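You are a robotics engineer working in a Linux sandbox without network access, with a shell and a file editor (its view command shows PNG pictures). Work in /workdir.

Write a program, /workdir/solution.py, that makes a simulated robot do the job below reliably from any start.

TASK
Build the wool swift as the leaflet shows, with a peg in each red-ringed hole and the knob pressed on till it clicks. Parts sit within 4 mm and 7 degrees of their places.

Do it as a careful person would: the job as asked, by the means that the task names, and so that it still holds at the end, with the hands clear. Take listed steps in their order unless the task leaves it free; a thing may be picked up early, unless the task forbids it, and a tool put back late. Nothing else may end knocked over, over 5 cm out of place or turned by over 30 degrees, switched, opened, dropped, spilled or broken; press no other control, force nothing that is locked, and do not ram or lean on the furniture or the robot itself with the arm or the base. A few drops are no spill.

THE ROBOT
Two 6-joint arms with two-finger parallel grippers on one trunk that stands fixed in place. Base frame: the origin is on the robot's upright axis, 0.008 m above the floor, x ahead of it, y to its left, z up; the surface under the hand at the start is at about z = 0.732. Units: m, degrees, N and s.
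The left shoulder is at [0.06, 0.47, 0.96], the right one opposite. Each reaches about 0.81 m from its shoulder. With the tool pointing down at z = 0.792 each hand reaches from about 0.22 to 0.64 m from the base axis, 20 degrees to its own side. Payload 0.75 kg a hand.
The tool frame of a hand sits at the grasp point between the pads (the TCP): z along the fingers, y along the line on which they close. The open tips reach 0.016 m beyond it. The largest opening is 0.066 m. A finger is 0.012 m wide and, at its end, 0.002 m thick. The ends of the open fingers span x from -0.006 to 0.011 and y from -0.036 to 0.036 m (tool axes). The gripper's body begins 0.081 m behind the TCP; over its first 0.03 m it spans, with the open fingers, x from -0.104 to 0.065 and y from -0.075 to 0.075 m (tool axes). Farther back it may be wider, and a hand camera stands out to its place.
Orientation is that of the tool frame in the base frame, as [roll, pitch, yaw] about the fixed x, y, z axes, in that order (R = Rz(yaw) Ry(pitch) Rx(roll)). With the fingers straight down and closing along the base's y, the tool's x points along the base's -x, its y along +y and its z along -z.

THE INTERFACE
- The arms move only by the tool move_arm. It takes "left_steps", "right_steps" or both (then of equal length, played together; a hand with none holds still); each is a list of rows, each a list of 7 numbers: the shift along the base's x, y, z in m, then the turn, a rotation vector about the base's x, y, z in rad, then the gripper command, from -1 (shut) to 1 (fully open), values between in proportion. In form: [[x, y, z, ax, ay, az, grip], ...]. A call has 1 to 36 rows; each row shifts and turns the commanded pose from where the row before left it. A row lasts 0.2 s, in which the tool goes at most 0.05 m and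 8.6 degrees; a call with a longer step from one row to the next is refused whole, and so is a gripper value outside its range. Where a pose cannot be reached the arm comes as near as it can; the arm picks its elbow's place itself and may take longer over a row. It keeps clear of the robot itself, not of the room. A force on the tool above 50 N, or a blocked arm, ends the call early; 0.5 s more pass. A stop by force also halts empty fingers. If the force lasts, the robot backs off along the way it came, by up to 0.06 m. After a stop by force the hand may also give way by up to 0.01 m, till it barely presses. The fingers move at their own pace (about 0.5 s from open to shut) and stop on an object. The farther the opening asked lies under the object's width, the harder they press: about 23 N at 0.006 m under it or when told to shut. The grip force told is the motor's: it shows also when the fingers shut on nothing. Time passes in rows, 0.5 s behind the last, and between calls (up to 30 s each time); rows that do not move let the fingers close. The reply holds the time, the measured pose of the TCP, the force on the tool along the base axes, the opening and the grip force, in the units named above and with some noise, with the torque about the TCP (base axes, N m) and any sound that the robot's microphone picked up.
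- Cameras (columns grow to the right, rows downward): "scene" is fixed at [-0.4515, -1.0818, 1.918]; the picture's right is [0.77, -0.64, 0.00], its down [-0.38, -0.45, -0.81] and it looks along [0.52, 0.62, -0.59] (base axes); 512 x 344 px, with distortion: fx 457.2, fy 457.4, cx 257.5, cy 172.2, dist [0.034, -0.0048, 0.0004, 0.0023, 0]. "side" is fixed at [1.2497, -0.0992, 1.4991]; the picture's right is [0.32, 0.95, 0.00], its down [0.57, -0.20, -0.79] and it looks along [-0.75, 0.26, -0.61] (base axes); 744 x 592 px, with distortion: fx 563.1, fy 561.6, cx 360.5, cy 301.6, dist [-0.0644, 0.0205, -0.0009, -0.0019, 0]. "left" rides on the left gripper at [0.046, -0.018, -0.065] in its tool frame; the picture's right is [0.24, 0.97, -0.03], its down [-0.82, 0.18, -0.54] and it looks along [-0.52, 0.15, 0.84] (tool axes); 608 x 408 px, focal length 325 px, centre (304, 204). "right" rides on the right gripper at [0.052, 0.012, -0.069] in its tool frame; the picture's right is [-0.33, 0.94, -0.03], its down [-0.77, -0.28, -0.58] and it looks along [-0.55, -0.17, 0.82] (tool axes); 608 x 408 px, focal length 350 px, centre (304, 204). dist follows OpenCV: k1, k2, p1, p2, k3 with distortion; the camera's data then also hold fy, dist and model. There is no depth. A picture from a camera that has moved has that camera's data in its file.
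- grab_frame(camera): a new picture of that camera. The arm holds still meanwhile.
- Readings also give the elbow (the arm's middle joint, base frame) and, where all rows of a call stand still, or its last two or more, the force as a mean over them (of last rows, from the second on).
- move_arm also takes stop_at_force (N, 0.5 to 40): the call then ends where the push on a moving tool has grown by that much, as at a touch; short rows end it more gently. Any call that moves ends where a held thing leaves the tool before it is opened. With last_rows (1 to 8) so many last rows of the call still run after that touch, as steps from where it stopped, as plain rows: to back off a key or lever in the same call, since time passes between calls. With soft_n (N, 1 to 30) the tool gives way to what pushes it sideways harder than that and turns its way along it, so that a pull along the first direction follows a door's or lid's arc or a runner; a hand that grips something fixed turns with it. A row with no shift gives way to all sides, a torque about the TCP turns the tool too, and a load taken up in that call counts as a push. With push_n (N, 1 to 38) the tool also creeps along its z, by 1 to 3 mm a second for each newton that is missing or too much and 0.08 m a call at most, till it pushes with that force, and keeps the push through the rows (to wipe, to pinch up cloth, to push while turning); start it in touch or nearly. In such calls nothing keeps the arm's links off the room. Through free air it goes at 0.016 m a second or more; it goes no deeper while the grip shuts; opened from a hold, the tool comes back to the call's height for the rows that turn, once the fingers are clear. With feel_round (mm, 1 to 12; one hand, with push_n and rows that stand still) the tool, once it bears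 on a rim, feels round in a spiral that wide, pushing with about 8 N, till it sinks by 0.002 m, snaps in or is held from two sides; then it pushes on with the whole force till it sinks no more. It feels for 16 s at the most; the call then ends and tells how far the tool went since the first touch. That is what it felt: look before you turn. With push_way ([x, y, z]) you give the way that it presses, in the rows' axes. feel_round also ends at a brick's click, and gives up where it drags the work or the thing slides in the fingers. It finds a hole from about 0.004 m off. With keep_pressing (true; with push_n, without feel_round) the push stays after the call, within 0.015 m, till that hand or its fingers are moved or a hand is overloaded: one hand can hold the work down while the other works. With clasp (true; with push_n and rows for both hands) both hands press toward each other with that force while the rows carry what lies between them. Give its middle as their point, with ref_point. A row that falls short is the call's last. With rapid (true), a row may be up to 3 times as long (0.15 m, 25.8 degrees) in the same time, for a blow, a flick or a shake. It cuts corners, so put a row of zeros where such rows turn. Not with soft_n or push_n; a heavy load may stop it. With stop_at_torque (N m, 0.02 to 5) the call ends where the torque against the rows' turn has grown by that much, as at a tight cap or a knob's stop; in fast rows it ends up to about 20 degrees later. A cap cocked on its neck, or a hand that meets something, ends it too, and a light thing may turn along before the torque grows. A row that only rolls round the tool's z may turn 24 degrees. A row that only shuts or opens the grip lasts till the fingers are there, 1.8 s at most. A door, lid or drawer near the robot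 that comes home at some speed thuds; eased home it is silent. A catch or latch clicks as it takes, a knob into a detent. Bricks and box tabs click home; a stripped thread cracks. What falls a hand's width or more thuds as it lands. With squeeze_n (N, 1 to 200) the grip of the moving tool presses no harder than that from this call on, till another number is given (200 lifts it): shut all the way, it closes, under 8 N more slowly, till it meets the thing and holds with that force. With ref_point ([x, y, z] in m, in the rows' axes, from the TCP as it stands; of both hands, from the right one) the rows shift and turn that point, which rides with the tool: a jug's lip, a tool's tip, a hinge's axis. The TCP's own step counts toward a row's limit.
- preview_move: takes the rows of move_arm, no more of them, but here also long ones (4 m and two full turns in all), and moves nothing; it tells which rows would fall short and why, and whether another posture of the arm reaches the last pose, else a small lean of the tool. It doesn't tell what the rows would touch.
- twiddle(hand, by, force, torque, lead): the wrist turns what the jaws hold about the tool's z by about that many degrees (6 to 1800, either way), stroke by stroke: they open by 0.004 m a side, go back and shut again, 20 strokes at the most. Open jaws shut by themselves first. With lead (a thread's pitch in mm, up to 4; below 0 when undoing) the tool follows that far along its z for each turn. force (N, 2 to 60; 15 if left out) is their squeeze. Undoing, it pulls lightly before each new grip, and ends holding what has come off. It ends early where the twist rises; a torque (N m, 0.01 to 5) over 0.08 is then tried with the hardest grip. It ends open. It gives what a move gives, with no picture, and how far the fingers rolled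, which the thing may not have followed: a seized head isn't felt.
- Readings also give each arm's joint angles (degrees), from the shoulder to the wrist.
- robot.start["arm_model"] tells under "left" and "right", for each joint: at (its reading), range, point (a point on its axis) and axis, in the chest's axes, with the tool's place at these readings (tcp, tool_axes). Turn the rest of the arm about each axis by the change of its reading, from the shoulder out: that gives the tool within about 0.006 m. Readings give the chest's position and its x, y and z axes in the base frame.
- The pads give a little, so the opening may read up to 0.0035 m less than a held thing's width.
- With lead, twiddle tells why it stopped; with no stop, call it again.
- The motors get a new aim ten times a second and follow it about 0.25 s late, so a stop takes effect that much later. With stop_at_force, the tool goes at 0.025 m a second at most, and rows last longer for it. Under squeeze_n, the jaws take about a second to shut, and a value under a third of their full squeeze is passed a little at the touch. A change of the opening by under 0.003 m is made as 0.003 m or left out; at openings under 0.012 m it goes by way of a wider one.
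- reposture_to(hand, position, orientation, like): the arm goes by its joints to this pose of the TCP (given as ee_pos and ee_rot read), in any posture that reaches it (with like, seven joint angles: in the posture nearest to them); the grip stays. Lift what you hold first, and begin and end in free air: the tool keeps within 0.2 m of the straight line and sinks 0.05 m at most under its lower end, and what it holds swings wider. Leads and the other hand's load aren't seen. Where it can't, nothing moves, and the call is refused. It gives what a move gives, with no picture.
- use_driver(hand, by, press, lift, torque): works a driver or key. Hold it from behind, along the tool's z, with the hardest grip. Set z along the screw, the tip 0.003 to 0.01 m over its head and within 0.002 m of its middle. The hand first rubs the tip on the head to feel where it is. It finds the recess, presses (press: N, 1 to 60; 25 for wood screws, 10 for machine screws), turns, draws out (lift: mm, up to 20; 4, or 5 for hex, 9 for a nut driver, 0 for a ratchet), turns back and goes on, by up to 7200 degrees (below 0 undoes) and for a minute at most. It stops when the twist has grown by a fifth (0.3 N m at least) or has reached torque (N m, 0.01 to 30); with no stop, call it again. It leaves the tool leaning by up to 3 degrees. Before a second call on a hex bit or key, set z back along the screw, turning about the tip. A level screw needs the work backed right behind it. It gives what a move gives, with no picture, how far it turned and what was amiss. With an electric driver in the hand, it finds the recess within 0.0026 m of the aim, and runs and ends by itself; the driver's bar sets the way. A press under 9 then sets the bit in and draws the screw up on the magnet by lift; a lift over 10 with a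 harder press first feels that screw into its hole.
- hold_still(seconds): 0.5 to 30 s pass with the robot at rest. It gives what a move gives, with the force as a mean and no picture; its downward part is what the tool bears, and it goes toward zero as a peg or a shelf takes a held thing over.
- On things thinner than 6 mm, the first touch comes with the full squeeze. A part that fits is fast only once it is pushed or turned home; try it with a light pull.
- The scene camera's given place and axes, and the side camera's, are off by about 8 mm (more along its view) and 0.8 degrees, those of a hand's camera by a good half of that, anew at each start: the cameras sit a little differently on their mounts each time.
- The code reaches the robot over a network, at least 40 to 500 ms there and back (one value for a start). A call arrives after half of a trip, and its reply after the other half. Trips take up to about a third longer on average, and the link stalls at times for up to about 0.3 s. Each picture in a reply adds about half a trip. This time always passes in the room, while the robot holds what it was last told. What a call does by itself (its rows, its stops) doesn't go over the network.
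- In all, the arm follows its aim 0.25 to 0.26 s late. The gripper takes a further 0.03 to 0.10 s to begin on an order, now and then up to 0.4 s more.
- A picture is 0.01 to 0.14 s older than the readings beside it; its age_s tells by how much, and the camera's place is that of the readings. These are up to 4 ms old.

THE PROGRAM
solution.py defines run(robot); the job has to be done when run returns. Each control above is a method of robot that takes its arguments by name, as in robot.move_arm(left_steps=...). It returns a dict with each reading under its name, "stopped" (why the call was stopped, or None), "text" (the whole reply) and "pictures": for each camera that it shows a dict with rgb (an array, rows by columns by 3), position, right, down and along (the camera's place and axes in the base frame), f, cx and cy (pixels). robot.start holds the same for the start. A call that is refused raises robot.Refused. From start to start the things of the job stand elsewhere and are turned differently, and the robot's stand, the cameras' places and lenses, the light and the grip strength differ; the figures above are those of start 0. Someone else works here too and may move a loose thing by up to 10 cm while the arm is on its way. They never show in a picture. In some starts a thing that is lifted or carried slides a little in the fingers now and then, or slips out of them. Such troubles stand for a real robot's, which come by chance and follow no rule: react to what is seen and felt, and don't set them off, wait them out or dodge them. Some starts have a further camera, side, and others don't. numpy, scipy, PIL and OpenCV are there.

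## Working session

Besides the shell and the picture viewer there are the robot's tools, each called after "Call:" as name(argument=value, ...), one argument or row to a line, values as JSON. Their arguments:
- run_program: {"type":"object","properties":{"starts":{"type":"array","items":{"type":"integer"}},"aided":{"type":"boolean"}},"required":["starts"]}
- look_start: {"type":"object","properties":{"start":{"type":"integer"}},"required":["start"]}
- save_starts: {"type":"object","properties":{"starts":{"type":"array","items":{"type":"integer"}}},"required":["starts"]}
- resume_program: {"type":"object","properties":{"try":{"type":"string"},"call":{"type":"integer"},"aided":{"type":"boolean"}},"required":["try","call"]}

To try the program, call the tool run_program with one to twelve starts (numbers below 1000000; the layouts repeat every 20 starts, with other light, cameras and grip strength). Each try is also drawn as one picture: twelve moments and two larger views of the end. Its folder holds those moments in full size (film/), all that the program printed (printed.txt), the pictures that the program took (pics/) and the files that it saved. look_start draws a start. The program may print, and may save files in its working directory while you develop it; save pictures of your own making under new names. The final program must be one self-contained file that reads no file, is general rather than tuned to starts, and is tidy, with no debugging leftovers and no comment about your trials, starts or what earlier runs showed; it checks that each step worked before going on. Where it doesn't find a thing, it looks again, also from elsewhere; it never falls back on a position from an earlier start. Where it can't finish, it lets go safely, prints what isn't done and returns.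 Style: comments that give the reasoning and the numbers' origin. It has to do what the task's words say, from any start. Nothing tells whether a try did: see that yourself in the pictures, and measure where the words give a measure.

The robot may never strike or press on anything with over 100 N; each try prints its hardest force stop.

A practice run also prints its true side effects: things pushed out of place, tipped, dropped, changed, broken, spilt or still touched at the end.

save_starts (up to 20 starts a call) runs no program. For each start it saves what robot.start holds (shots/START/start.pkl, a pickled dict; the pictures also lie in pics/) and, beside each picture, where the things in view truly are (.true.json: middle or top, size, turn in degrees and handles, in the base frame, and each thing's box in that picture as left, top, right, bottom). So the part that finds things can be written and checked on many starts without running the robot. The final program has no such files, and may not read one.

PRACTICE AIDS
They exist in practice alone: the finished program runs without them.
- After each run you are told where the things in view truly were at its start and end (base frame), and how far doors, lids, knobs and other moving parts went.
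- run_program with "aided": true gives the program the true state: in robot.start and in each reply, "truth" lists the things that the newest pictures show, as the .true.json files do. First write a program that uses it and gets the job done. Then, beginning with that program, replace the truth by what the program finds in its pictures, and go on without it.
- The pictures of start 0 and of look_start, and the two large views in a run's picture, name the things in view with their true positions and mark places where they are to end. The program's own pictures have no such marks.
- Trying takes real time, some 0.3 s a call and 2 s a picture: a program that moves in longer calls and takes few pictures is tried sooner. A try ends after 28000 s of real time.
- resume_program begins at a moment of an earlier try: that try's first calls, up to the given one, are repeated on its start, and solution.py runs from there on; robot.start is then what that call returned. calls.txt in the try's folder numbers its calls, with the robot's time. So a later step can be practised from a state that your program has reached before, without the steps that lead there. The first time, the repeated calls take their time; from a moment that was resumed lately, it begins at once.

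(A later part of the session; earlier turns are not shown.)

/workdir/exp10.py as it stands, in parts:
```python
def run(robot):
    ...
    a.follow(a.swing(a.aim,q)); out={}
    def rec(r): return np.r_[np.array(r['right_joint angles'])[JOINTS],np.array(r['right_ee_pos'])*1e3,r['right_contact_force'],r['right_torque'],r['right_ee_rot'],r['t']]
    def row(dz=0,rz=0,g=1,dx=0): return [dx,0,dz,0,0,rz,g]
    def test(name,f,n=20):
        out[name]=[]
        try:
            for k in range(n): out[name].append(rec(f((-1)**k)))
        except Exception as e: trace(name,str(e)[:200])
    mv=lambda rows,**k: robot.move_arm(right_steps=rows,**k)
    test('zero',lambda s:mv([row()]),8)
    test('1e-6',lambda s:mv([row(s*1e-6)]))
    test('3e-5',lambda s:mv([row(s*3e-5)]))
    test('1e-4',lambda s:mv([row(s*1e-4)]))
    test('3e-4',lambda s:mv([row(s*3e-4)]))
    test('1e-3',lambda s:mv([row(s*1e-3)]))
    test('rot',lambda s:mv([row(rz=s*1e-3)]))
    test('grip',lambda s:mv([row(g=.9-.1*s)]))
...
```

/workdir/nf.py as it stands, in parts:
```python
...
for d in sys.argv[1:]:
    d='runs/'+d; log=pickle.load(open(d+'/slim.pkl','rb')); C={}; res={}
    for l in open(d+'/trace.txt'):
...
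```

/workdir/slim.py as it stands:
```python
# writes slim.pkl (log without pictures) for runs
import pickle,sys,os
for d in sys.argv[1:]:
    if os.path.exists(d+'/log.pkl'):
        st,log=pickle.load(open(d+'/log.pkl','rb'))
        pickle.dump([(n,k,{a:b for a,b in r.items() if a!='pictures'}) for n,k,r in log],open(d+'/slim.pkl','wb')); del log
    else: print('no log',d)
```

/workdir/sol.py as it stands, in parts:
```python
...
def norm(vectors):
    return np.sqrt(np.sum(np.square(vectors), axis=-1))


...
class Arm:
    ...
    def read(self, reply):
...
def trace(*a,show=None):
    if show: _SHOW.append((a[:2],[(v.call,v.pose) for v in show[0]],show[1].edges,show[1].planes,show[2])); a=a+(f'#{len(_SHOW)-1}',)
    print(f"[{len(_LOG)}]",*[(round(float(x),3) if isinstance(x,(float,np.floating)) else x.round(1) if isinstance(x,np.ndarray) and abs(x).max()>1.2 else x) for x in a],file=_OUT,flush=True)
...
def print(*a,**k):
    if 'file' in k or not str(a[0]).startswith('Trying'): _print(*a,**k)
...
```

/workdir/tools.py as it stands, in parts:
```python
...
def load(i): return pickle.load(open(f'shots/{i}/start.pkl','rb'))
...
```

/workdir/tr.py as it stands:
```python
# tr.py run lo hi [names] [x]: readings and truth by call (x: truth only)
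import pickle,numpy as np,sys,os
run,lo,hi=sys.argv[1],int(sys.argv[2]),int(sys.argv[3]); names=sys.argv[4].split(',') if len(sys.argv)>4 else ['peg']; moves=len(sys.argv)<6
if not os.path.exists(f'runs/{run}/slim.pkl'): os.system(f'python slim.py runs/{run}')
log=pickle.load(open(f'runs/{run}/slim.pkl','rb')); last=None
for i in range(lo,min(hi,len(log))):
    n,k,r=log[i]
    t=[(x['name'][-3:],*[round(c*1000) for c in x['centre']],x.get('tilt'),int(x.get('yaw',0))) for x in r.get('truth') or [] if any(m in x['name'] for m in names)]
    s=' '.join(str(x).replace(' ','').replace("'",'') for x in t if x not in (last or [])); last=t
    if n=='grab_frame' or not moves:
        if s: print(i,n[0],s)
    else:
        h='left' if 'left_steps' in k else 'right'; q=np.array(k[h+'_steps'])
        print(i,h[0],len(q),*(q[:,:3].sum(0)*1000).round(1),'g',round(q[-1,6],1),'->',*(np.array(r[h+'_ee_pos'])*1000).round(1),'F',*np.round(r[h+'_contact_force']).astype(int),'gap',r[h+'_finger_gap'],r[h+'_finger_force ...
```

```bash
cd /workdir && export OMP_NUM_THREADS=1 && awk -F'[][]' '$2>=425 && $2<=694' runs/025_start136/trace.txt | grep -v -e " sink " -e "move miss" -e candidate -e "hold " -e doubts | cut -c1-130 | head -70; python tr.py 025_start136 420 700 arm,foot x | cut -c1-120 | head -30
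```

```text
[430] refit dark arm support 0.226 moved [ 7.9 -7.8 -4.4] tilt 25.608 doubt 0.748 #73
[430] seated? dark arm [  8.6 -21.5 -10.8] tilt 25.608 turn 89.913
[430] plan dark arm cost 2.831
[430] grip dark arm right at [-40.3   0.   13.5] lean 10.0 play 18.0 take [ 48.9  34.5  96.6 -26.6  28.1 -17.5]
[438] take miss [-0.76  -0.737  0.283]
[439] gap 29.9 28.559
[440] put [54.8 44.6 69.6 -9.  61.9 63. ]
[449] SETBACK the dark arm or its seat cannot be made out
[459] refit cross foot support 0.599 moved [-0.026  0.185  0.126] tilt 0.106 doubt 0.202 #155
[459] refit light arm support 0.032 moved [-1.095 -0.772  0.475] tilt 3.169 doubt 0.273 #156
[459] refit light arm support 0.009 moved [-4.9 -2.7  0.9] tilt 3.045 doubt 0.261 #157
[459] refit bush support 0.393 moved [-1.01  -0.629 -0.851] tilt 1.608 doubt 0.395 #158
[459] seated? bush [ 0.243 -0.472  0.136] tilt 1.608 turn 0.159
[459] put [ 48.9  34.5  96.6 -26.6  28.1 -17.5]
[503] refit light arm support 0.514 moved [ 0.411 -0.7   -0.181] tilt 0.088 doubt 0.129 #240
[503] seated? light arm [1.7 0.5 0.5] tilt 0.088 turn 0.678
[507] refit dark arm support 0.347 moved [-2.   0.5  1. ] tilt 31.667 doubt 0.865 #241
[507] seated? dark arm [  8.1 -20.5  -8.2] tilt 31.667 turn 89.82
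[507] plan dark arm cost 4.138
[507] grip dark arm right at [-59.3   0.   13.5] lean 0.0 play 26.0 take [ 52.8  35.3  96.4 -44.3  38.4   1.2]
[509] refit dark arm support 0.402 moved [ 0.217 -0.003 -0.03 ] tilt 31.656 doubt 1.0 #242
[509] refit dark arm support 0.343 moved [-0.477 -0.026  0.872] tilt 32.03 doubt 0.75 #243
[516] take miss [ 0.337 -0.487  0.436]
[517] gap 30.7 28.559
[518] put [53.3 46.6 65.2  0.3 69.8 57.9]
[526] SETBACK the dark arm or its seat cannot be made out
[536] refit cross foot support 0.578 moved [ 1.8  0.2 -0. ] tilt 0.264 doubt 0.206 #325
[536] refit light arm support 0.021 moved [ 1.5 -0.8  1. ] tilt 2.355 doubt 0.249 #326
[536] refit light arm support 0.011 moved [-0.7 -3.2  0.5] tilt 1.415 doubt 0.26 #327
[536] refit bush support 0.368 moved [-0.486 -0.467 -0.013] tilt 1.858 doubt 0.392 #328
[536] seated? bush [-0.241 -0.988  0.11 ] tilt 1.858 turn 0.468
[536] put [ 52.8  35.1  96.9 -45.1  37.9   2.1]
[578] refit light arm support -0.01 moved [-0.9  0.6 -1.3] tilt 2.376 doubt 0.31 #410
[592] refit light arm support 0.27 moved [-1.132 -0.14   0.616] tilt 0.647 doubt 0.192 #411
[592] seated? light arm [-312.8  151.7  -37.4] tilt 0.647 turn 66.326
[592] plan light arm cost 1.328
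[592] grip light arm left at [-30.3   0.   13.5] lean 20.0 play 26.0 take [20.2 39.5 90.8 -1.1 32.5 -3.9]
[595] refit light arm support 0.24 moved [ 0.095  0.118 -0.256] tilt 0.849 doubt 0.576 #412
[595] refit light arm support 0.274 moved [-0.068 -0.045  0.179] tilt 0.789 doubt 0.17 #413
[601] refit light arm support 0.204 moved [ 0.797 -0.218 -0.198] tilt 0.637 doubt 0.55 #414
[602] SETBACK the light arm is not seen between the fingers
[609] refit light arm support 0.248 moved [0.29  0.003 0.454] tilt 0.906 doubt 0.221 #415
[609] seated? light arm [-312.9  152.   -37. ] tilt 0.906 turn 66.334
[609] plan light arm cost 2.496
[609] grip light arm left at [30.3  0.  13.5] lean 30.0 play 26.0 take [20.4 45.4 82.1 -0.4 25.2 -4.4]
[611] refit light arm support 0.233 moved [-0.049  0.037 -0.355] tilt 1.234 doubt 0.494 #416
[611] refit light arm support 0.248 moved [-0.114  0.047  0.274] tilt 1.09 doubt 0.186 #417
[618] refit light arm support 0.201 moved [ 0.247  0.032 -0.68 ] tilt 0.738 doubt 0.413 #418
[619] SETBACK the light arm is not seen between the fingers
[626] refit light arm support 0.239 moved [ 0.089 -0.078  0.15 ] tilt 0.873 doubt 0.24 #419
[626] seated? light arm [-312.9  151.9  -37. ] tilt 0.873 turn 66.339
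[626] plan light arm cost 3.029
[626] grip light arm left at [-40.3   0.   13.5] lean 20.0 play 26.0 take [20.2 38.  93.7 -1.6 31.  -3.6]
[628] refit light arm support 0.245 moved [ 0.094  0.099 -0.303] tilt 1.209 doubt 0.618 #420
[628] refit light arm support 0.246 moved [-0.021 -0.061  0.236] tilt 1.256 doubt 0.221 #421
[633] refit light arm support 0.232 moved [ 0.456 -0.167 -0.568] tilt 0.926 doubt 0.609 #422
[633] refit light arm support 0.242 moved [-0.397  0.103  0.401] tilt 0.948 doubt 0.208 #423
[633] take miss [0.842 0.267 0.869]
[634] gap 28.3 28.559
[635] put [ 46.8  51.2  59.2  14.3  58.4 -50.4]
[641] refit cross foot support 0.025 moved [ 4.   3.2 -0.2] tilt 0.197 doubt 0.663 #452
[641] refit spindle support 0.084 moved [6.5 1.7 1. ] tilt 1.244 doubt 1.629 #453
[643] refit cross foot support -0.008 moved [1.3 2.3 0.4] tilt 0.703 doubt 0.901 #455
[643] refit spindle support 0.054 moved [6.1 1.4 1.4] tilt 1.278 doubt 1.098 #456
[643] SETBACK the light arm or its seat cannot be made out
[653] refit cross foot support 0.034 moved [-4.2 -5.5 -0.5] tilt 0.651 doubt 0.488 #457
[653] refit bush support -0.004 moved [ 1.5 -1.4 -1.1] tilt 0.411 doubt 0.723 #458
[653] refit spindle support 0.053 moved [-11.2   1.    0.2] tilt 2.222 doubt 0.707 #459
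[653] refit cross foot support 0.038 moved [-2.3 -3.6 -1.2] tilt 0.951 doubt 0.525 #460
[653] refit foot support 0.038 moved [-3.   1.5 -1.3] tilt 2.363 doubt 0.497 #461
420 m (oot,430,-39,764,0,51) (oot,431,-39,764,0,-39) (arm,432,-37,800,0,-90) (arm,581,278,762,180,-23)
438 m (arm,432,-37,800,1,-90)
439 m (arm,431,-40,826,1,-90)
440 m (arm,452,-39,852,25,179)
442 m (arm,452,-39,851,25,179)
444 m (arm,452,-39,851,25,180)
449 m (arm,452,-39,851,25,179)
450 m (arm,452,-40,889,24,179)
451 m (arm,453,-40,889,24,179)
452 m (arm,372,-357,967,32,-162)
453 m (arm,371,-357,967,32,-162)
459 m (arm,371,-357,966,32,-162)
460 m (arm,432,-38,830,6,-93)
461 g (arm,432,-38,829,6,-93)
462 m (arm,432,-38,828,6,-93)
466 m (arm,432,-39,828,6,-93)
468 m (arm,432,-39,820,6,-94)
469 m (arm,431,-40,813,7,-93)
470 m (arm,432,-40,813,7,-93)
471 m (arm,433,-39,814,6,-93)
472 m (arm,434,-39,815,6,-93)
473 m (arm,434,-38,816,6,-93)
474 m (arm,434,-38,814,6,-93)
475 m (arm,434,-38,813,6,-93)
476 m (arm,434,-38,811,6,-93)
477 m (arm,434,-38,808,6,-93)
478 m (arm,434,-38,805,6,-93)
479 m (oot,431,-39,764,0,51) (arm,434,-38,803,6,-93)
480 m (oot,432,-39,764,0,-39) (arm,435,-37,802,6,-93)
481 m (oot,432,-39,764,0,51) (oot,432,-39,764,1,-39) (arm,435,-37,802,5,-92)
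```

```bash
cd /workdir && cat src/20_arm.py
```

```text
# ---------------------------------------------------------------- the arms

# Link lengths as robot.start["arm_model"] gives them; its third joint is a dummy.
JOINTS = [0, 1, 3, 4, 5, 6]
UPPER_ARM = np.array([0.05955, 0.0, 0.3])
FOREARM = 0.3
WRIST_TO_TCP = 0.1997
# The part of the joints' ranges that keeps off a straight elbow and a straight wrist, and the part that is easy.
USABLE = np.array([[-120, -70, 28, -130, 10, -172], [120, 70, 168, 130, 122, 172]]) * DEG
EASY = np.array([[-80, -30, 70, -40, 35, -90], [80, 52, 140, 40, 100, 90]]) * DEG
FINGERS_DOWN = np.diag([-1.0, 1.0, -1.0])
STIFFNESS = np.array([100, 230, 340, 75, 100, 10])   # of the joints in N m a radian, measured by pressing
FULL_OPENING, FULL_SQUEEZE = 0.066, 200
MAX_ROWS = 36


def eased(rows, gentleness):
    """The shares of a way that are done after each of at least so many rows, starting and ending slowly."""
    share = np.linspace(0, 1, int(np.ceil(rows - 0.01)) + 1)[1:]
    return share - gentleness * np.sin(2 * np.pi * share) / (2 * np.pi)


class Arm:
    """One arm: its kinematics, its calibration, and moves that make up for sag and friction."""

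    def __init__(self, robot, name):
        self.robot, self.name = robot, name
        self.side = 1 if name == "left" else -1
        self.shoulder = np.array([0.06, 0.47 * self.side, 0.96])
        self.other = None                # the other arm
        self.trim = np.zeros(6)          # what the command needs beyond the model of sag and friction
        self.heading = np.zeros(6)       # which way each joint was last driven
        self.opening, self.squeeze = FULL_OPENING, FULL_SQUEEZE
        self.held = None                 # the part in the fingers,
        self.hold = None                 # and its pose in the tool frame
        self.clicks = 0                  # how many were heard while this arm moved
        self.cast = np.ones(3)           # by how much its camera overdoes red, green and blue
        self.read(robot.start)
        self.mount = inverse(self.read_pose) @ told_camera_pose(robot.start["pictures"][name])
        self.set_errors(np.zeros(17))
        self.aim = self.joints.copy()
        self.command = self.forward(self.joints + self.lead(self.joints))

    def set_errors(self, errors):
        """Takes on a calibration: six joint zeros, the camera's twist on its mount, the base's shift and tilt."""
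        self.errors, self.zero_error = errors, errors[:6]
        self.camera = moved(self.mount, errors[6:12])
        self.base = moved(pose(self.shoulder), np.r_[errors[12:], 0]) @ pose(-self.shoulder)

    def read(self, reply):
        self.reply = reply
        axes = Rotation.from_euler("xyz", reply[self.name + "_ee_rot"], degrees=True).as_matrix()
        self.read_pose = pose(reply[self.name + "_ee_pos"], axes)
        # The pose is read ten times finer than the joint angles.
        joints = self.solve(self.read_pose)
        self.joints = np.array(reply[self.name + "_joint angles"])[JOINTS] * DEG if joints is None else joints
        self.gap = reply[self.name + "_finger_gap"]

    def links(self, joints):
        """Elbow, wrist and tool pose for these joint angles. The left arm's rolling joints are mirrored."""
        swing, shoulder, elbow, roll, pitch, spin = joints
        upper = rot_z(-self.side * swing) @ rot_y(shoulder)
        fore = upper @ rot_y(elbow)
        axes = fore @ rot_z(-self.side * roll) @ rot_y(pitch) @ rot_z(-self.side * spin)
        elbow_at = self.shoulder + upper @ UPPER_ARM
        wrist_at = elbow_at + fore[:, 2] * FOREARM
        return elbow_at, wrist_at, pose(wrist_at + axes[:, 2] * WRIST_TO_TCP, axes)

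    def forward(self, joints):
        return self.links(joints)[2]

    def solve(self, tool):
        """Joint angles for a tool pose (elbow up, wrist bent down), or None if it is out of reach."""
        wrist = tool[:3, 3] - tool[:3, 2] * WRIST_TO_TCP - self.shoulder
        distance, upper = norm(wrist), norm(UPPER_ARM)
        if not 0.1 < distance < upper + FOREARM:
            return None
        crank = np.arctan2(UPPER_ARM[0], UPPER_ARM[2])
        bend = np.arccos((distance ** 2 - upper ** 2 - FOREARM ** 2) / (2 * upper * FOREARM))
        shoulder = (np.arctan2(norm(wrist[:2]), wrist[2]) - crank
                    - np.arctan2(FOREARM * np.sin(bend), upper + FOREARM * np.cos(bend)))
        swing = bearing(wrist)
        rest = (rot_z(swing) @ rot_y(shoulder + bend + crank)).T @ tool[:3, :3]
        roll, spin = np.arctan2(rest[1, 2], rest[0, 2]), np.arctan2(rest[2, 1], -rest[2, 0])
        return np.array([-self.side * swing, shoulder, bend + crank, -self.side * roll, tilt_of(rest),
                         -self.side * spin])

    def tool_at(self, joints):
        """The true pose of the tool when the joints read these angles."""
        return self.base @ self.forward(joints + self.zero_error)

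    @property
    def tool(self):
        return self.tool_at(self.joints)

    def joints_for(self, tool):
        """What the joints read with the tool at a true pose, or None if that is beyond their usable ranges."""
        joints = self.solve(inverse(self.base) @ tool)
        if joints is None:
            return None
        joints -= self.zero_error
        return joints if np.all((joints > USABLE[0]) & (joints < USABLE[1])) else None

    def reach(self, tool):
        joints = self.joints_for(tool)
        if joints is None:
            raise Unreachable(f"the {self.name} arm cannot reach there")
        return joints

    def strain(self, tool):
        """How awkward a tool pose is: 0 if easy, infinite if it leaves a joint no room for corrections."""
        joints = self.joints_for(tool)
        if joints is None:
            return np.inf
        excess = np.maximum(((joints - EASY) / (USABLE - EASY)).max(0), 0)
        return excess @ excess if excess.max() < 0.85 else np.inf

    def bodies(self, joints, opening):
        """Both fingers, the hand and the forearm."""
        elbow, wrist, tool = self.links(joints + self.zero_error)
        tool = self.base @ tool
        finger = pose([0, opening / 2, 0])
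        forearm = rot_z(bearing(wrist - self.shoulder)) @ rot_y(joints[1] + joints[2])
        return [(FINGER, tool @ finger), (FINGER, tool @ np.diag([1, -1, 1, 1]) @ finger), (HAND, tool),
                (FOREARM_SHAPE, pose(elbow, forearm))]

    def laden(self, joints):
        """The arm's bodies with what it holds."""
        load = [(self.held.shape, self.tool_at(joints) @ self.hold)] if self.held else []
        return self.bodies(joints, max(self.gap, self.opening)) + load

    def lead(self, joints):
        """How far the command has to lie beyond the joint angles that the arm is to come to rest at.

        Measured on this robot: gravity pulls shoulder, elbow and wrist below their command. Friction leaves the
        heavy joints a dead band on either side, which at the shoulder grows with the reach (2.3 degrees at 0.55 m).
        """
        reach = norm(self.forward(joints)[:2, 3] - self.shoulder[:2])
        band = np.clip(3.0 * (reach - 0.22), 0.2, 1.1)
        sag = np.array([0, 0.2 - band, -0.42, 0, -0.35, 0])
        return (sag + self.heading * np.array([0.08, band, 0.15, 0, 0, 0.1])) * DEG

    def row_to(self, joints, wind_up=0.0):
        """The rows that take the command to where the joints read these angles, and by the wind-up beyond."""
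        step = joints - self.aim
        self.heading = np.clip(self.heading + step / (0.12 * DEG), -1, 1)
        self.aim = joints
        target = self.forward(joints + self.lead(joints) + self.trim + wind_up)
        twist = np.r_[target[:3, 3] - self.command[:3, 3], rotvec(target[:3, :3] @ self.command[:3, :3].T)]
        self.command = target
        count = int(max(norm(twist[:3]) / 0.048, norm(twist[3:]) / (8.3 * DEG))) + 1
        return [twist / count] * count

    def play(self, rows):
        grip = 2 * self.opening / FULL_OPENING - 1
        for first in range(0, len(rows), MAX_ROWS):
            steps = [[*map(float, row), float(grip)] for row in rows[first:first + MAX_ROWS]]
            self.read(self.robot.move_arm(**{self.name + "_steps": steps}, squeeze_n=self.squeeze))
            self.clicks += any(sound in str(self.reply.get("heard")) for sound in ("click", "snap"))
            if self.reply["stopped"] or "out of reach" in self.reply["text"]:
                self.restart()
                raise Setback(f"the {self.name} arm did not get there: {self.reply['stopped'] or 'out of reach'}")

    def restart(self):
        """After a stop the robot goes on from where the arm stands."""
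        self.aim, self.command = self.joints.copy(), self.read_pose.copy()
        self.trim, self.heading = np.zeros(6), np.zeros(6)

    def follow(self, *ways):
        """Goes along ways of joint angles, one set to a row. The arm lags by a row, so it waits at the corners."""
        rows = []
        for way in filter(len, ways):
            rows += [row for joints in way for row in self.row_to(joints)] + [np.zeros(6)]
        self.play(rows)

    def move(self, *ways):
        """Follows longer ways through free air, and learns how the robot's command drifts from the one kept here."""
        self.trim = np.zeros(6)
        self.follow(*ways)
        aimed = self.forward(self.aim)
        self.command = moved(self.command, 0.3 * twist_between(aimed, self.read_pose))
        trace("   move miss", (self.read_pose - aimed)[:3, 3] / MM)

    def line(self, start, end, step=0.02):
        """The straight way between two true tool poses, slow near its ends, or None if it leaves the reach."""
        twist = twist_between(start, end)
        shares = eased(max(norm(twist[:3]) / step, norm(twist[3:]) / (6 * DEG)), 0.7)
        way = [self.joints_for(moved(start, twist * share)) for share in shares]
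        return None if any(joints is None for joints in way) else way

    def swing(self, start, end, step=0.035):
        """The way between two sets of joint angles when all joints turn evenly."""
        tools = [self.forward(joints) for joints in np.linspace(start, end, 7)]
        twists = np.array([twist_between(a, b) for a, b in zip(tools, tools[1:])])
        shares = eased(6 * max(norm(twists[:, :3]).max() / step, norm(twists[:, 3:]).max() / (6.5 * DEG)), 0.25)
        return [start + (end - start) * share for share in shares]

    def glide(self, goal, step=0.012):
        way = self.line(self.tool_at(self.aim), goal, step)
        if way is None:
            raise Unreachable(f"the {self.name} arm cannot reach there")
        self.follow(way)

    def miss(self, goal, point):
        """From where a point of the tool frame is to where it would be with the tool at the goal."""
        return apply(goal, point) - apply(self.tool, point)

    def response(self, joints, point, fine):
        """How the joints shift a point of the tool frame and turn the tool, and what they do best for a wanted twist.

        After any move the light joints come to rest some 0.2 degrees off by chance, so not all six coordinates
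        can be met. What counts is the point's place in plan; its height and the tool's turn count less.
        A fine move does without the shoulder, which is the jerkiest.
        """
        here = self.tool_at(joints)
        slope = np.array([np.r_[apply(tool, point) - apply(here, point), rotvec(tool[:3, :3] @ here[:3, :3].T)]
                          for tool in map(self.tool_at, joints + 1e-4 * np.eye(6))]).T / 1e-4
        slope[:, 1] *= not fine
        weighted = slope.T / np.array([0.3 * MM, 0.3 * MM, 0.6 * MM, 0.8 * DEG, 0.8 * DEG, 0.8 * DEG]) ** 2
        return slope, np.linalg.solve(weighted @ slope + np.eye(6) / DEG ** 2, weighted)

    def fine_way(self, goal, point):
        """The tool's pose by a point's height, as fine moves lower it to a goal; it pitches by some degrees."""
        joints = self.reach(goal)
        slope, cure = self.response(joints, point, fine=True)
        pitching, pivot = slope[3:] @ cure[:, 2], apply(goal, point)
        return lambda height: pose(pivot + height * UP, rot(height * pitching)) @ shifted(goal, -pivot)

    def nudge(self, goal, point, push=0, fine=False):
        """One correcting move that brings a point of the tool frame to where the goal pose has it.

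        For a push (N) straight down, each joint is wound up by its share of it: merely aiming lower would drag
        the work outward, since the joints are unequally stiff.
        """
        slope, cure = self.response(self.joints, point, fine)
        self.heading[1] *= not fine   # slackens the shoulder's command, so that it does not creep
        # What the last move left undone is partly chance and partly a lasting error: learn a third of it, but not
        # the height that the work holds the tool at, nor that which a sticking joint will soon make up for.
        undone = np.clip(self.aim - self.joints, -DEG, DEG)
        self.trim += (undone - cure[:, 2] * (slope[2] @ undone) if push or fine else undone) / 3
        self.trim = np.clip(self.trim, -1.5 * DEG, 1.5 * DEG)   # or a blocked hand would press ever harder
        self.aim = self.joints.copy()
        twist = np.r_[self.miss(goal, point), rotvec(goal[:3, :3] @ self.tool[:3, :3].T)]
        self.play(self.row_to(self.joints + cure @ twist, -push * slope[2] / STIFFNESS))

    def settle(self, goal, point, within, height_within=1.5 * MM, tries=10):
        """Nudges the tool till the point is at its place."""
        for _ in range(tries):
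            miss = self.miss(goal, point)
            if norm(miss[:2]) < within and abs(miss[2]) < height_within:
                break
            self.nudge(goal, point)

    def sink(self, way, point, top, bottom, pushes):
        """Lowers the tool in short steps along a way, which gives its pose by a height; returns the last height.

        It is lined up over the top, where it may first touch. It ends at the bottom, at a click, or when each of
        the pushes (N) in turn has failed to get it on.
        """
        def height():
            return -self.miss(way(0), point)[2]

        self.glide(way(top + 6 * MM))
        self.settle(way(top + 3.5 * MM), point, 0.7 * MM)
        trim, clicks, stalls = self.trim.copy(), self.clicks, 0
        for _ in range(50):
            before = height()
            if before < bottom or stalls == len(pushes) or self.clicks > clicks:
                break
            push = pushes[stalls]
            self.nudge(way(before if push else max(before - 3 * MM, bottom - 1.5 * MM)), point, push)
            trace("   sink", push, height() / MM, self.miss(way(height()), point)[:2] / MM, self.reply[self.name + "_contact_force"])
            stalls = stalls + 1 if before - height() < (1.5 if push else 0.6) * MM else 0
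            if not stalls and height() > bottom + 3 * MM:
                self.settle(way(height()), point, 1.3 * MM, tries=2)
        self.trim = trim
        return height()

    def set_opening(self, opening, squeeze=FULL_SQUEEZE):
        """Moves the fingers alone; they may take 0.5 s to begin and as long again to get there.

        The arm was seen to sag meanwhile if its rows are all zero, so they sway by less than its friction.
        """
        self.opening, self.squeeze = float(np.clip(opening, 0, FULL_OPENING)), squeeze
        self.play([np.r_[sway * MM * UP, 0, 0, 0] for sway in (0.2, 0.2, -0.2, -0.2)])

    def grips(self, part):
        """Whether the shut fingers stand as far apart as the part is wide; the pads give by up to 3.5 mm."""
        return -4.5 * MM < self.gap - part.width < 3 * MM
```

```bash
cd /workdir && export OMP_NUM_THREADS=1 && awk -F'[][]' '$2>=640 && $2<=682' runs/025_start127/trace.txt | grep -v -e "move miss" -e candidate -e doubts | cut -c1-150 | head -50; python tr.py 025_start127 655 682 arm,peg | cut -c1-210 | tail -22; grep -h steady runs/025*/trace.txt | awk '{printf "%s:%s ", $4,$6} END{print ""}'
```

```text
[641] refit peg 3 support 0.488 moved [-0.054 -0.182 -0.095] tilt 0.18 doubt 0.534 #171
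[641] refit peg 3 support 0.681 moved [0.071 0.139 0.035] tilt 0.131 doubt 0.17 #172
[641] take miss [1.155 0.018 0.406]
[642] gap 10.7 12.163
[643] put [ 37.6  51.4  55.1   8.1  40.1 -14.2]
[648] hold peg 3 (0, 0, 0) support 0.666 state [-0.776 -0.03   0.258  0.316  0.139 -0.261  0.   ] doubt 0.332 #173
[648] refit dark arm support 0.459 moved [ 0.489  0.27  -0.739] tilt 0.708 doubt 0.571 #174
[649] steady peg 3 cost 0.904 [ 73.3  51.7  59.8 -33.4  69.8  -1.6]
[654]    rest [-0.3 -0.1  3.6]
[655]    rest [ 0.  -0.   3.6]
[656]    rest [ 0.2 -0.3  3.6]
[657]    rest [0.6 0.1 1.2]
[658]    rest [ 0.57  -0.238  1.146]
[659]    rest [ 0.57  -0.437  1.047]
[660]    rest [ 0.573 -0.244  0.846]
[661]    rest [ 0.268 -0.149  0.142]
[662]    rest [-0.1  1.2 -3.1]
[664] refit dark arm support 0.389 moved [ 0.107 -0.036  0.31 ] tilt 1.732 doubt 0.341 #175
[667]    sink 0 12.248 [-0.015 -0.296] [3.0, 2.8, 4.3]
[668]    sink 0 10.865 [-0.7 -1.2] [2.3, 2.0, 5.3]
[670]    sink 0 6.923 [0.071 0.178] [2.7, 0.5, 3.2]
[671]    sink 0 2.593 [0.459 1.002] [1.3, 0.4, 3.9]
[672]    sink 0 0.514 [-0.454  0.042] [0.3, 0.4, 5.2]
[674] REPLY move_arm None ['heard: thud']
[680] refit dark arm support 0.495 moved [ 1.9 -0.2 -0.1] tilt 0.233 doubt 0.594 #176
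[680] refit peg 3 support 0.044 moved [-2.3 -1.7  1.3] tilt 1.359 doubt 0.444 #177
[680] SETBACK the peg 3 is not seen in its seat
656 l 1 -0.1 0.1 -0.8 g -1.0 -> 319.7 -35.3 819.8 F 3 -10 -1 gap 0.0 25.7  
657 l 1 -0.5 -0.2 -0.8 g -1.0 -> 319.7 -35.6 819.7 F 4 -10 1 gap 0.0 25.8  
658 l 1 -0.4 -0.0 -0.9 g -1.0 -> 319.7 -35.8 819.6 F 2 -8 0 gap 0.0 25.7  
659 l 1 -0.3 0.1 -0.6 g -1.0 -> 319.7 -35.6 819.4 F 3 -10 1 gap 0.0 25.7  
660 l 1 -0.3 0.1 -0.9 g -1.0 -> 319.4 -35.5 818.7 F 3 -10 0 gap 0.0 25.6  
661 l 1 0.0 0.1 -0.8 g -1.0 -> 319.1 -34.1 815.5 F 2 -10 0 gap 0.0 25.6  (arm,473,-42,796,2,180) (peg,365,-42,841,2,106)
664 r 2 1.2 -1.8 -7.6 g -1.0 -> 578.1 -46.4 869.1 F 2 2 4 gap 0.0115 5.8  (peg,577,-41,865,0,-45)
665 r 1 0.8 -0.8 -2.3 g -1.0 -> 578.9 -47.4 866.8 F 3 2 3 gap 0.0115 6.0  (peg,578,-41,862,0,-45)
666 r 1 0.1 -0.1 -3.1 g -1.0 -> 579.1 -47.4 863.6 F 3 3 4 gap 0.0115 6.3  (peg,578,-41,859,0,-45)
667 r 1 0.0 -0.1 -3.1 g -1.0 -> 579.7 -46.6 862.2 F 2 2 5 gap 0.0115 6.2  (arm,473,-42,796,2,-180) (peg,365,-42,842,2,106) (peg,579,-41,858,0,-45)
668 r 1 1.6 1.0 18.2 g -1.0 -> 579.2 -47.3 861.8 F 1 2 -1 gap 0.0115 5.5  (peg,365,-42,841,2,106) (peg,578,-42,858,1,-45)
669 r 1 -1.7 -1.5 -20.4 g -1.0 -> 579.2 -47.9 858.3 F 3 0 3 gap 0.0115 5.5  (arm,473,-42,796,2,180) (peg,365,-41,841,2,106) (peg,578,-42,854,1,-45)
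670 r 1 -0.2 0.4 -3.3 g -1.0 -> 579.0 -48.5 854.0 F 1 0 4 gap 0.0115 5.7  (peg,365,-41,841,2,105) (peg,578,-43,850,0,-45)
671 r 1 -0.0 1.0 -3.4 g -1.0 -> 579.8 -47.7 851.9 F 0 0 5 gap 0.0115 6.3  (peg,365,-41,842,2,105) (peg,579,-42,848,0,-45)
672 r 2 1.5 0.2 3.5 g -1.0 -> 579.8 -47.6 851.8 F -6 -5 3 gap 0.0115 5.5  (arm,473,-41,796,2,180) (peg,365,-41,842,2,106)
673 r 4 0.0 0.0 0.0 g 0.3 -> 579.6 -47.5 851.0 F -10 -6 0 gap 0.0435 0.0 thud (arm,474,-41,796,0,-92) (arm,474,-41,797,2,179) (peg,387,-342,757,89,-173) (peg,479,46,848,24,-138) (peg,506,-140,767,102,116)
674 r 8 -30.3 -31.8 83.9 g 0.3 -> 550.9 -78.5 914.9 F 11 9 -3 gap 0.0435 0.1  (peg,479,46,848,24,-139)
675 l 10 0.9 -2.0 27.8 g -1.0 -> 318.9 -31.4 824.7 F 0 1 -5 gap 0.0 25.4  (arm,475,-41,796,0,178) (peg,479,45,848,24,-139) (peg,506,-140,767,102,117)
677 l 26 232.6 80.9 94.9 g -1.0 -> 552.2 43.6 943.0 F -17 11 -2 gap 0.0 25.5  
678 l 4 0.0 0.0 0.0 g 1.0 -> 552.2 42.9 943.0 F -16 10 -2 gap 0.0659 0.1  
680 l 15 -237.3 340.4 44.9 g 1.0 -> 318.5 378.6 991.4 F 10 -5 0 gap 0.0659 0.0  
681 r 13 -235.5 -301.2 51.8 g 0.3 -> 318.2 -378.5 991.0 F 7 4 0 gap 0.0435 0.1  
1:inf 1:inf 1:inf 1:inf 1:inf 1:inf 2:inf 3:inf 4:0.0 1:inf 1:inf 2:2.05 2:1.64 3:2.929 4:1.982 1:inf 1:inf 1:inf 1:inf 2:1.345 3:2.914 4:1.555 1:inf 2:2.769 3:0.888 4:2.035 1:inf 1:inf 2:inf 2:inf 3:0.904 1:0.0 2:inf 3:0.794 4:1.928 1:inf 2:2.662 2:4.261 3:0.853 4:1.841 1:inf 1:inf 2:2.213 3:0.808 4:1.926 1:inf 2:1.757 3:3.323 4:2.316 1:inf 1:inf 1:inf 1:inf 2:0.241 3:2.552 4:1.881 1:inf 2:1.949 3:2.756 4:1.696 1:inf 2:3.763 3:1.372 4:1.937 
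```

```bash
cd /workdir && export OMP_NUM_THREADS=1 && cat > sd.py <<'E'
# sd.py GLOB: steadied peg insertions: rest depth, last sink height, true drop at release
import glob,re,sys,pickle,numpy as np
for d in sorted(glob.glob('runs/'+sys.argv[1])):
    L=open(d+'/trace.txt').read().splitlines(); log=pickle.load(open(d+'/slim.pkl','rb')); out=[]
    for i,l in enumerate(L):
        if ' steady ' in l and 'cost inf' not in l:
            rest=sink=None; n=0; stall=0
            for m in L[i+1:]:
                if ' rest ' in m: rest=float(m.strip(' ]').split()[-1])
                elif ' sink ' in m: sink=float(m.split()[3]); c=int(m[1:m.index(']')]); n+=1; stall=max(stall,int(m.split()[2]))
                elif 'refit peg' in m or 'SETBACK' in m or ' steady ' in m: break
            if sink is None: out.append('none'); continue
            def pegs(k): return np.array([x['centre'] for x in log[k][2].get('truth') or [] if 'peg' in x['name']])
            h='right' if 'right_steps' in log[c-1][1] else 'left'; p=np.array(log[c-1][2][h+'_ee_pos'])
            zs=[]
            for k in (c-1,c,c+1):
                P=pegs(k); zs.append(P[np.argmin(np.linalg.norm(P[:,:2]-p[:2],axis=1)),2]*1000 if len(P) else np.nan)
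            hz=[(log[k][2][h+'_ee_pos'][2]-p[2])*1000 for k in (c,c+1)]
            out.append(f'r{rest:.1f} s{sink:.1f}/{n}{"P%d"%stall if stall else ""} fall{zs[0]-zs[2]:.0f} h{hz[0]:+.1f}{hz[1]:+.1f}')
    print(d[-3:],' | '.join(out))
E
python sd.py "025*"; for s in 125:585 128:506 137:547 127:203 133:173; do echo == $s; awk -F'[][]' -v c=${s#*:} '$2>=c-3 && $2<=c' runs/025_start${s%:*}/trace.txt | cut -c1-150 | tail -4; done
```

```text
120 r-1.6 s0.8/8 fall0 h-0.3-0.3
122 r-1.3 s10.2/7P6 fall-16 h+0.0+15.4 | r-2.8 s0.2/8P2 fall-1 h+0.6+0.0 | r-1.1 s1.1/8 fall0 h-0.4-0.3 | r-1.6 s-0.1/6 fall0 h-0.3-0.3
123 r-2.3 s-0.1/13P2 fall0 h+0.1+0.7 | r-2.2 s1.1/8 fall-1 h+0.1+0.1 | r-1.8 s0.7/6 fall0 h-0.1-1.8
125 r-1.7 s1.0/5 fall2 h+0.0-3.6 | r-1.3 s0.2/13P4 fall0 h+0.4+0.2 | r-1.4 s0.4/7 fall0 h+0.1-1.3
127 r-3.1 s0.5/5 fall81 h-0.1-0.9 | r-1.3 s0.8/6 fall0 h+0.0+0.3 | r-1.8 s0.9/4 fall0 h-0.2-0.7 | r-1.8 s0.5/5 fall0 h+0.0-1.1
128 r-3.9 s9.0/10P6 fall-15 h-0.1+15.0 | r-1.0 s0.8/7 fall-1 h+0.0-1.7 | r-1.8 s0.9/7 fall0 h+0.1-1.6 | r-2.2 s0.1/8 fall-1 h+0.1+0.1
129 r-1.7 s0.6/8 fall0 h-0.5-0.8 | r-1.3 s0.4/5 fall0 h+0.8-1.3 | r-2.2 s0.6/8 fall0 h-0.1+0.1
130 r-1.6 s0.9/8 fall1 h-0.9-1.4 | r-1.3 s-0.2/7 fall0 h+0.2+0.1 | r-1.7 s0.9/8 fall0 h-0.4-0.5
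131 r-1.9 s0.6/6 fall1 h-0.9-1.2 | r-1.8 s0.6/4 fall0 h-0.2-4.4 | r-1.5 s-0.2/8 fall0 h-0.2-0.7
133 r-2.1 s-0.1/15P4 fall0 h-0.5-1.1 | r-1.9 s0.8/7 fall0 h-0.2-0.2 | r-1.1 s0.6/6 fall0 h-0.1-1.0
136 
137 r-1.8 s1.2/12P4 fall0 h+0.0-0.2 | r-1.5 s0.0/15P4 fall0 h-0.1-0.1 | r-1.5 s1.2/8 fall0 h-0.1-0.1
== 125:585
[585] SETBACK there is no place to look from
== 128:506
[506] SETBACK there is no place to look from
== 137:547
[547] SETBACK there is no place to look from
== 127:203
[201] take miss [-0.2  0.8 -1.4]
[202] gap 33.9 35.554
[203] put [ 42.7  45.3  74.6  13.6  37.8 -28.6]
[203] SETBACK the right arm has no free way
== 133:173
[173] refit bush support 0.396 moved [-0.169  0.201  1.147] tilt 0.612 doubt 0.331 #27
[173] seated? bush [185.2 -44.8 -23. ] tilt 0.612 turn 0.575
[173] plan bush cost inf
[173] SETBACK no grip takes the bush to its seat
```

```bash
cd /workdir && grep -h -e " ease " -e steady runs/025_start120/trace.txt | awk '{if ($2=="steady") printf "\n%s %s %s: ", $1,$3,$4; else printf "%.1f/%.1f(%s%s%s) ", $5,$7,$9,$10,($11=="wanted"?"":$11)}' | cut -c1-330; echo; grep -h -e " ease " -e steady runs/025_start1{23,31}/trace.txt | awk '{if ($2=="steady") printf "\n%s %s %s: ", $1,$3,$4; else printf "%.1f/%.1f ", $5,$7}' | cut -c1-200
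```

```text
[593] peg 1: 14.4/0.0([-0.3950.6]) 12.1/0.0([0.5-0.672]) 10.4/-0.0([-0.0760.117]) 9.2/-0.1([-0.087-0.081]) 9.0/1.4([-0.0040.494]) 
[639] peg 1: 15.2/0.0([0.234-0.096]) 16.0/0.0([-0.086-1.17]) 14.6/0.0([0.28-0.352]) 11.0/2.0([0.031-0.777]) 
[665] peg 1: 15.7/0.0([0.056-0.191]) 11.4/0.7([0.245-1.051]) 
[693] peg 1: 17.9/0.0([0.4331.005]) 17.1/0.0([-0.5351.01]) 15.7/0.0([-1.0010.429]) 17.3/0.0([0.22.]) 16.4/0.0([0.21.8]) 11.0/0.4([-0.582-0.98]) 10.8/0.6([-0.203-0.357]) 12.8/0.0([1.21.3]) 11.1/0.9([0.715-0.42) 
[739] peg 1: 14.7/0.0([-0.559-0.082]) 16.2/0.0([0.8-1.3]) 14.6/0.0([0.392-0.652]) 15.2/0.0([-0.2540.314]) 12.0/-0.0([0.079-0.064]) 11.0/2.1([0.069-0.378]) 
[775] peg 1: 16.9/0.0([0.4020.561]) 15.5/0.0([-0.058-0.146]) 11.1/0.0([0.032-0.748]) 11.3/0.3([-0.6440.856]) 11.3/1.3([-0.8530.591]) 
[865] peg 2: 14.6/0.0([-0.285-0.04]) 13.8/0.0([-1.107-0.829]) 12.0/0.1([0.4520.437]) 8.2/-0.2([0.214-0.15) 11.5/0.1([0.1840.828]) 7.3/-0.2([-0.34-0.158]) 6.8/-0.1([0.3510.336]) 7.4/-0.2([0.2910.284]) 4.4/-0.1([-0.002-0.233]) 2.5/-0.2([0.238-0.339]) 
[947] peg 3: 15.7/0.0([-0.9210.329]) 14.6/0.0([0.8270.355]) 12.9/0.0([0.7810.349]) 12.1/0.0([0.6640.039]) 10.9/-0.0([0.108-1.052]) 10.2/0.1([-0.3340.744]) 8.9/0.1([-0.647-0.374]) 7.8/0.1([-0.360.]) 6.3/-0.1([-0.3160.269]) 4.7/0.0([-0.1050.305]) 4.5/-0.0([-0.425-0.307]) 2.7/0.1([-0.3030.129]) 1.2/0.1([-1.126-0.367]) 
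[1024] peg 4: 
[1087] peg 1: 15.5/0.0([-0.531-0.248]) 14.5/0.0([-0.7490.134]) 13.7/0.0([-0.727-0.245]) 11.3/0.2([-0.513-0.718]) 9.0/0.2([-0.5060.444]) 6.9/0.1([-0.2040.128]) 4.6/-0.3([0.576-0.347]) 3.0/-0.3([0.432-0.554]) 4.2/-0.3([0.5590.299]) 1.8/-0.2([-0.10.33]) 


[412] peg 1: 16.1/0.0 17.3/0.0 16.0/0.0 15.1/0.0 12.6/0.0 11.1/2.5 
[443] peg 1: 15.8/0.0 14.6/0.0 12.0/0.1 12.9/0.0 10.9/1.1 
[474] peg 1: 16.9/0.0 13.3/0.0 11.3/1.5 
[514] peg 1: 15.4/0.0 13.1/0.0 14.2/0.0 11.6/-0.3 9.7/0.1 7.2/0.0 3.6/-0.1 4.7/-0.0 4.1/0.1 3.4/0.2 1.6/0.1 
[590] peg 2: 
[654] peg 3: 
[709] peg 4: 
[399] peg 1: 17.0/0.0 14.8/0.0 13.1/0.0 11.6/0.4 11.8/4.5 
[431] peg 1: 15.1/0.0 16.4/0.0 13.9/0.0 13.1/0.0 13.3/0.0 11.8/5.7 
[468] peg 1: 15.3/0.0 14.8/0.0 16.5/0.0 15.6/0.0 10.9/-0.0 13.9/0.0 11.6/0.6 11.7/1.0 
[521] peg 1: 14.9/0.0 13.8/0.0 14.6/0.0 13.6/0.0 11.2/0.2 9.0/-0.1 6.8/-0.1 7.2/-0.1 5.3/0.4 3.8/-0.1 2.8/-0.2 2.0/-0.1 
[607] peg 2: 
[662] peg 3: 
[719] peg 4: 
```

```bash
cd /workdir && grep -n -B3 -A14 "^FINGER" src/10_shape.py | cut -c1-160; sed -n '/^def bar_shape/,/^def turned/p' src/10_shape.py; sed -n '/^def clearance/,/^def /p' src/10_shape.py; cat state.py exp13.py
```

```text
160-
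161-# The robot's own shapes. A finger's inner face is y = 0 at its tip; it tapers as its own camera shows. The hand's
162-# body is as described, but split into rails, bracket, cameras and wrist as the fixed cameras show them.
163:FINGER = Shape([box((-2, 0, 16.4), (8.3, 2.5, 16.4)) + box((-37, 8, -81), (28, 44, -81))])
164:FINGERTIPS = np.array(box((-2, -2.5, 16.4), (8.3, 2.5, 16.4))) * MM   # their corners when they are shut
165-HAND = Shape([box((-42, -77, -150), (42, 77, -80)), box((-118, -27, -160), (-42, 27, -84)),
166-              box((42, -45, -110), (68, 45, -62)), box((-38, -38, -238), (38, 38, -150))], spacing=14)
167-FOREARM_SHAPE = Shape([box((-35, -40, -30), (35, 40, 300))], spacing=30)
168-PLATFORM = Shape([box((-180, -600, 773), (183, 600, 835))]
169-                 + [box((-10, y - 70, 835), (130, y + 70, 1000)) for y in (-470, 470)], spacing=200)
170-
171-
172-def skin_of(bodies):
173-    """Points all over some bodies; a body is a shape with its pose."""
174-    return np.concatenate([apply(frame, shape.skin) for shape, frame in bodies])
175-
176-
177-def clearance(points, bodies, enough):
178-    """How near the nearest point comes to any of the bodies; no more than is enough."""
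def bar_shape(size, notch_up, scale, holes=(), rings=()):
    """A bar along x, lying on z = 0, with a half-lap notch a millimetre wider than itself and a hole in that."""
    length, width, height = size
    end, side, notch = length / 2, width / 2, width / 2 + 0.5
    web, mouth, facing = (0, height, 1) if notch_up else (height, 0, -1)
    halves = [((notch, -side, 0), (end, side, height)), ((-end, -side, 0), (-notch, side, height))]
    middle = (-notch, -side, min(web, height / 2)), (notch, side, max(web, height / 2))
    edges = [edge for part in (*halves, middle) for edge in box_edges(*part) if abs(abs(edge[0][0]) - notch) > 0.1]
    for x in (-notch, notch):
        wall = np.array([-np.sign(x), 0, 0])
        lip = x * (1 + 0.7 / notch)   # the middle of its chamfer
        edges += straight_edge((lip, -side, mouth - 0.7 * facing), (lip, side, mouth - 0.7 * facing), facing * UP, wall)
        edges += straight_edge((x, -side, height / 2), (x, side, height / 2), facing * UP, wall)
        for y in (-side, side):
            edges += straight_edge((x, y, height / 2), (x, y, mouth), (0, np.sign(y), 0), wall, 12)
    edges += rim_edge(height / 2 * UP, CENTRE_HOLE, facing) + rim_edge(web * UP, CENTRE_HOLE, -facing)
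    for x in holes:
        edges += rim_edge(np.array([x, 0, height - 0.6]), PEG_HOLE, 1)
    for x in rings:
        edges += rim_edge(np.array([x, 0, height]), RING, 1)
    return Shape([box(*part) for part in (*halves, middle)], edges, scale)


def board_shape(scale):
    """The felt board (z = 0 on the felt, y along it) with the pegs' rack and the spindle's block, which are fixed."""
    corners = [np.r_[BOARD[:2] / 2 - inset, 0] for inset in (0, BOARD_RIM)]
    stands = [((26, -368, 0), (143, -264, 12.5)), ((-94, -275, 0), (-57, -238, 22))]
    edges = [edge for corner in corners for edge in box_edges(-corner - UP, corner, 20) if edge[0][2] == 0]
    edges += [edge for stand in stands for edge in box_edges(*stand)]
    return Shape([box(*stand) for stand in stands], edges, scale)


# The kit's sizes in mm, measured in the hand cameras' pictures. One scale for them all is found on the spot.
BOARD, BOARD_RIM = np.array([360.0, 880.0, 10.0]), 6
BLOCK_HOLE, RACK_HOLES = np.array([-76.5, -255, 0]), np.array([(x, y, 1) for x in (44, 124) for y in (-280, -350)])
FOOT, ARM = (220, 36, 24), (335, 30, 20)
PEG_HOLES, LANDS = (-150, -113, -76, 76, 113, 150), (131, 161, 95)   # along an arm; the lands are clear of holes
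CENTRE_HOLE, PEG_HOLE, KNOB_HOLE, RING = 11.8, 10.2, 7.5, 21   # diameters as they show, within the holes' chamfers
SPINDLE = [(4.4, 0), (5, 1), (5, 57.5), (3.25, 57.5), (3.25, 67.5), (2.4, 69)]
BUSH = [(18.2, 0), (19, 0.8), (19, 15.2), (18.2, 16)]
KNOB = [(12, 0), (15, 2.5), (15, 15.5), (12, 21.5), (7, 24), (2, 25.5)]
PEG = [(3.6, 0), (4.5, 1), (4.5, 13), (8, 13), (8, 18), (6.5, 25.5), (6.5, 91), (9.4, 97.7), (9.3, 102), (7.2, 106.5),
       (4.1, 109)]

# The robot's own shapes. A finger's inner face is y = 0 at its tip; it tapers as its own camera shows. The hand's
# body is as described, but split into rails, bracket, cameras and wrist as the fixed cameras show them.
FINGER = Shape([box((-2, 0, 16.4), (8.3, 2.5, 16.4)) + box((-37, 8, -81), (28, 44, -81))])
FINGERTIPS = np.array(box((-2, -2.5, 16.4), (8.3, 2.5, 16.4))) * MM   # their corners when they are shut
HAND = Shape([box((-42, -77, -150), (42, 77, -80)), box((-118, -27, -160), (-42, 27, -84)),
              box((42, -45, -110), (68, 45, -62)), box((-38, -38, -238), (38, 38, -150))], spacing=14)
FOREARM_SHAPE = Shape([box((-35, -40, -30), (35, 40, 300))], spacing=30)
PLATFORM = Shape([box((-180, -600, 773), (183, 600, 835))]
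                 + [box((-10, y - 70, 835), (130, y + 70, 1000)) for y in (-470, 470)], spacing=200)


def skin_of(bodies):
    """Points all over some bodies; a body is a shape with its pose."""
    return np.concatenate([apply(frame, shape.skin) for shape, frame in bodies])


def clearance(points, bodies, enough):
    """How near the nearest point comes to any of the bodies; no more than is enough."""
    columns = np.ascontiguousarray(points.T)
    low, high = columns.min(1) - enough, columns.max(1) + enough
    for shape, frame in bodies:
        middle, half = apply(frame, shape.middle), abs(frame[:3, :3]) @ (shape.high - shape.middle)
        if (middle + half > low).all() and (middle - half < high).all():
            enough = shape.distance((frame[:3, :3].T @ (columns - frame[:3, 3:])).T, enough)
    return enough


def hidden_by(bodies, points, eye, margin):
    hidden = np.zeros(len(points), bool)
    for shape, frame in bodies:
        back = inverse(frame)
        hidden |= shape.hides(apply(back, points), apply(back, eye), margin)
    return hidden


def clearance(points, bodies, enough):
    """How near the nearest point comes to any of the bodies; no more than is enough."""
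    columns = np.ascontiguousarray(points.T)
    low, high = columns.min(1) - enough, columns.max(1) + enough
    for shape, frame in bodies:
        middle, half = apply(frame, shape.middle), abs(frame[:3, :3]) @ (shape.high - shape.middle)
        if (middle + half > low).all() and (middle - half < high).all():
            enough = shape.distance((frame[:3, :3].T @ (columns - frame[:3, 3:])).T, enough)
    return enough


def hidden_by(bodies, points, eye, margin):
# state.py RUN CALL: replays the run's own code up to a call; writes st_RUN_CALL.py, whose restore(robot) gives the Builder for resume_program
import sys,importlib.util,pickle,numpy as np,base64
from replay import *
run,stop=sys.argv[1],int(sys.argv[2])
spec=importlib.util.spec_from_file_location('sol',f'runs/{run}/solution.py'); S=importlib.util.module_from_spec(spec); sys.modules['sol']=S; spec.loader.exec_module(S)
S._OUT=open('v/state_trace.txt','w'); R=Replay(run,stop); B=S.Builder(R)
try: B.build()
except End: pass
print('replayed to',R.i)
st=dict(B={k:getattr(B,k) for k in('level','board','scale','site','peg_shoulder')},rings=[(B.parts.index(b),x) for b,x in B.rings],
 parts=[(p.pose,p.mounted,p.tries) for p in B.parts],
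 arms=[({k:v for k,v in a.__dict__.items() if k not in('robot','other','held','reply')},B.parts.index(a.held) if a.held else None) for a in B.arms])
open(f'st_{run}_{stop}.py','w').write(f'''

def restore(robot):
    import pickle,base64
    st=pickle.loads(base64.b64decode({base64.b64encode(pickle.dumps(st))!r}))
    pic=dict(right=[1,0,0],down=[0,1,0],along=[0,0,1],position=[0,0,0]); robot.start['pictures']=dict(left=pic,right=pic)
    B=Builder(robot); B.__dict__.update(st['B']); B.furnish(); B.make_kit(); B.rings=[(B.parts[i],x) for i,x in st['rings']]
    for b in (B.light_arm,B.dark_arm): b.shape=b.make_shape((-113,113))
    for p,s in zip(B.parts,st['parts']): p.pose,p.mounted,p.tries=s
    for a,(d,h) in zip(B.arms,st['arms']): a.__dict__.update(d); a.held=None if h is None else B.parts[h]; a.read(robot.start)
    return B
''')


def run(robot):
    B=restore(robot); B.take_stock=lambda:None; B.disturbed=True
    B.build(); B.leave()
```

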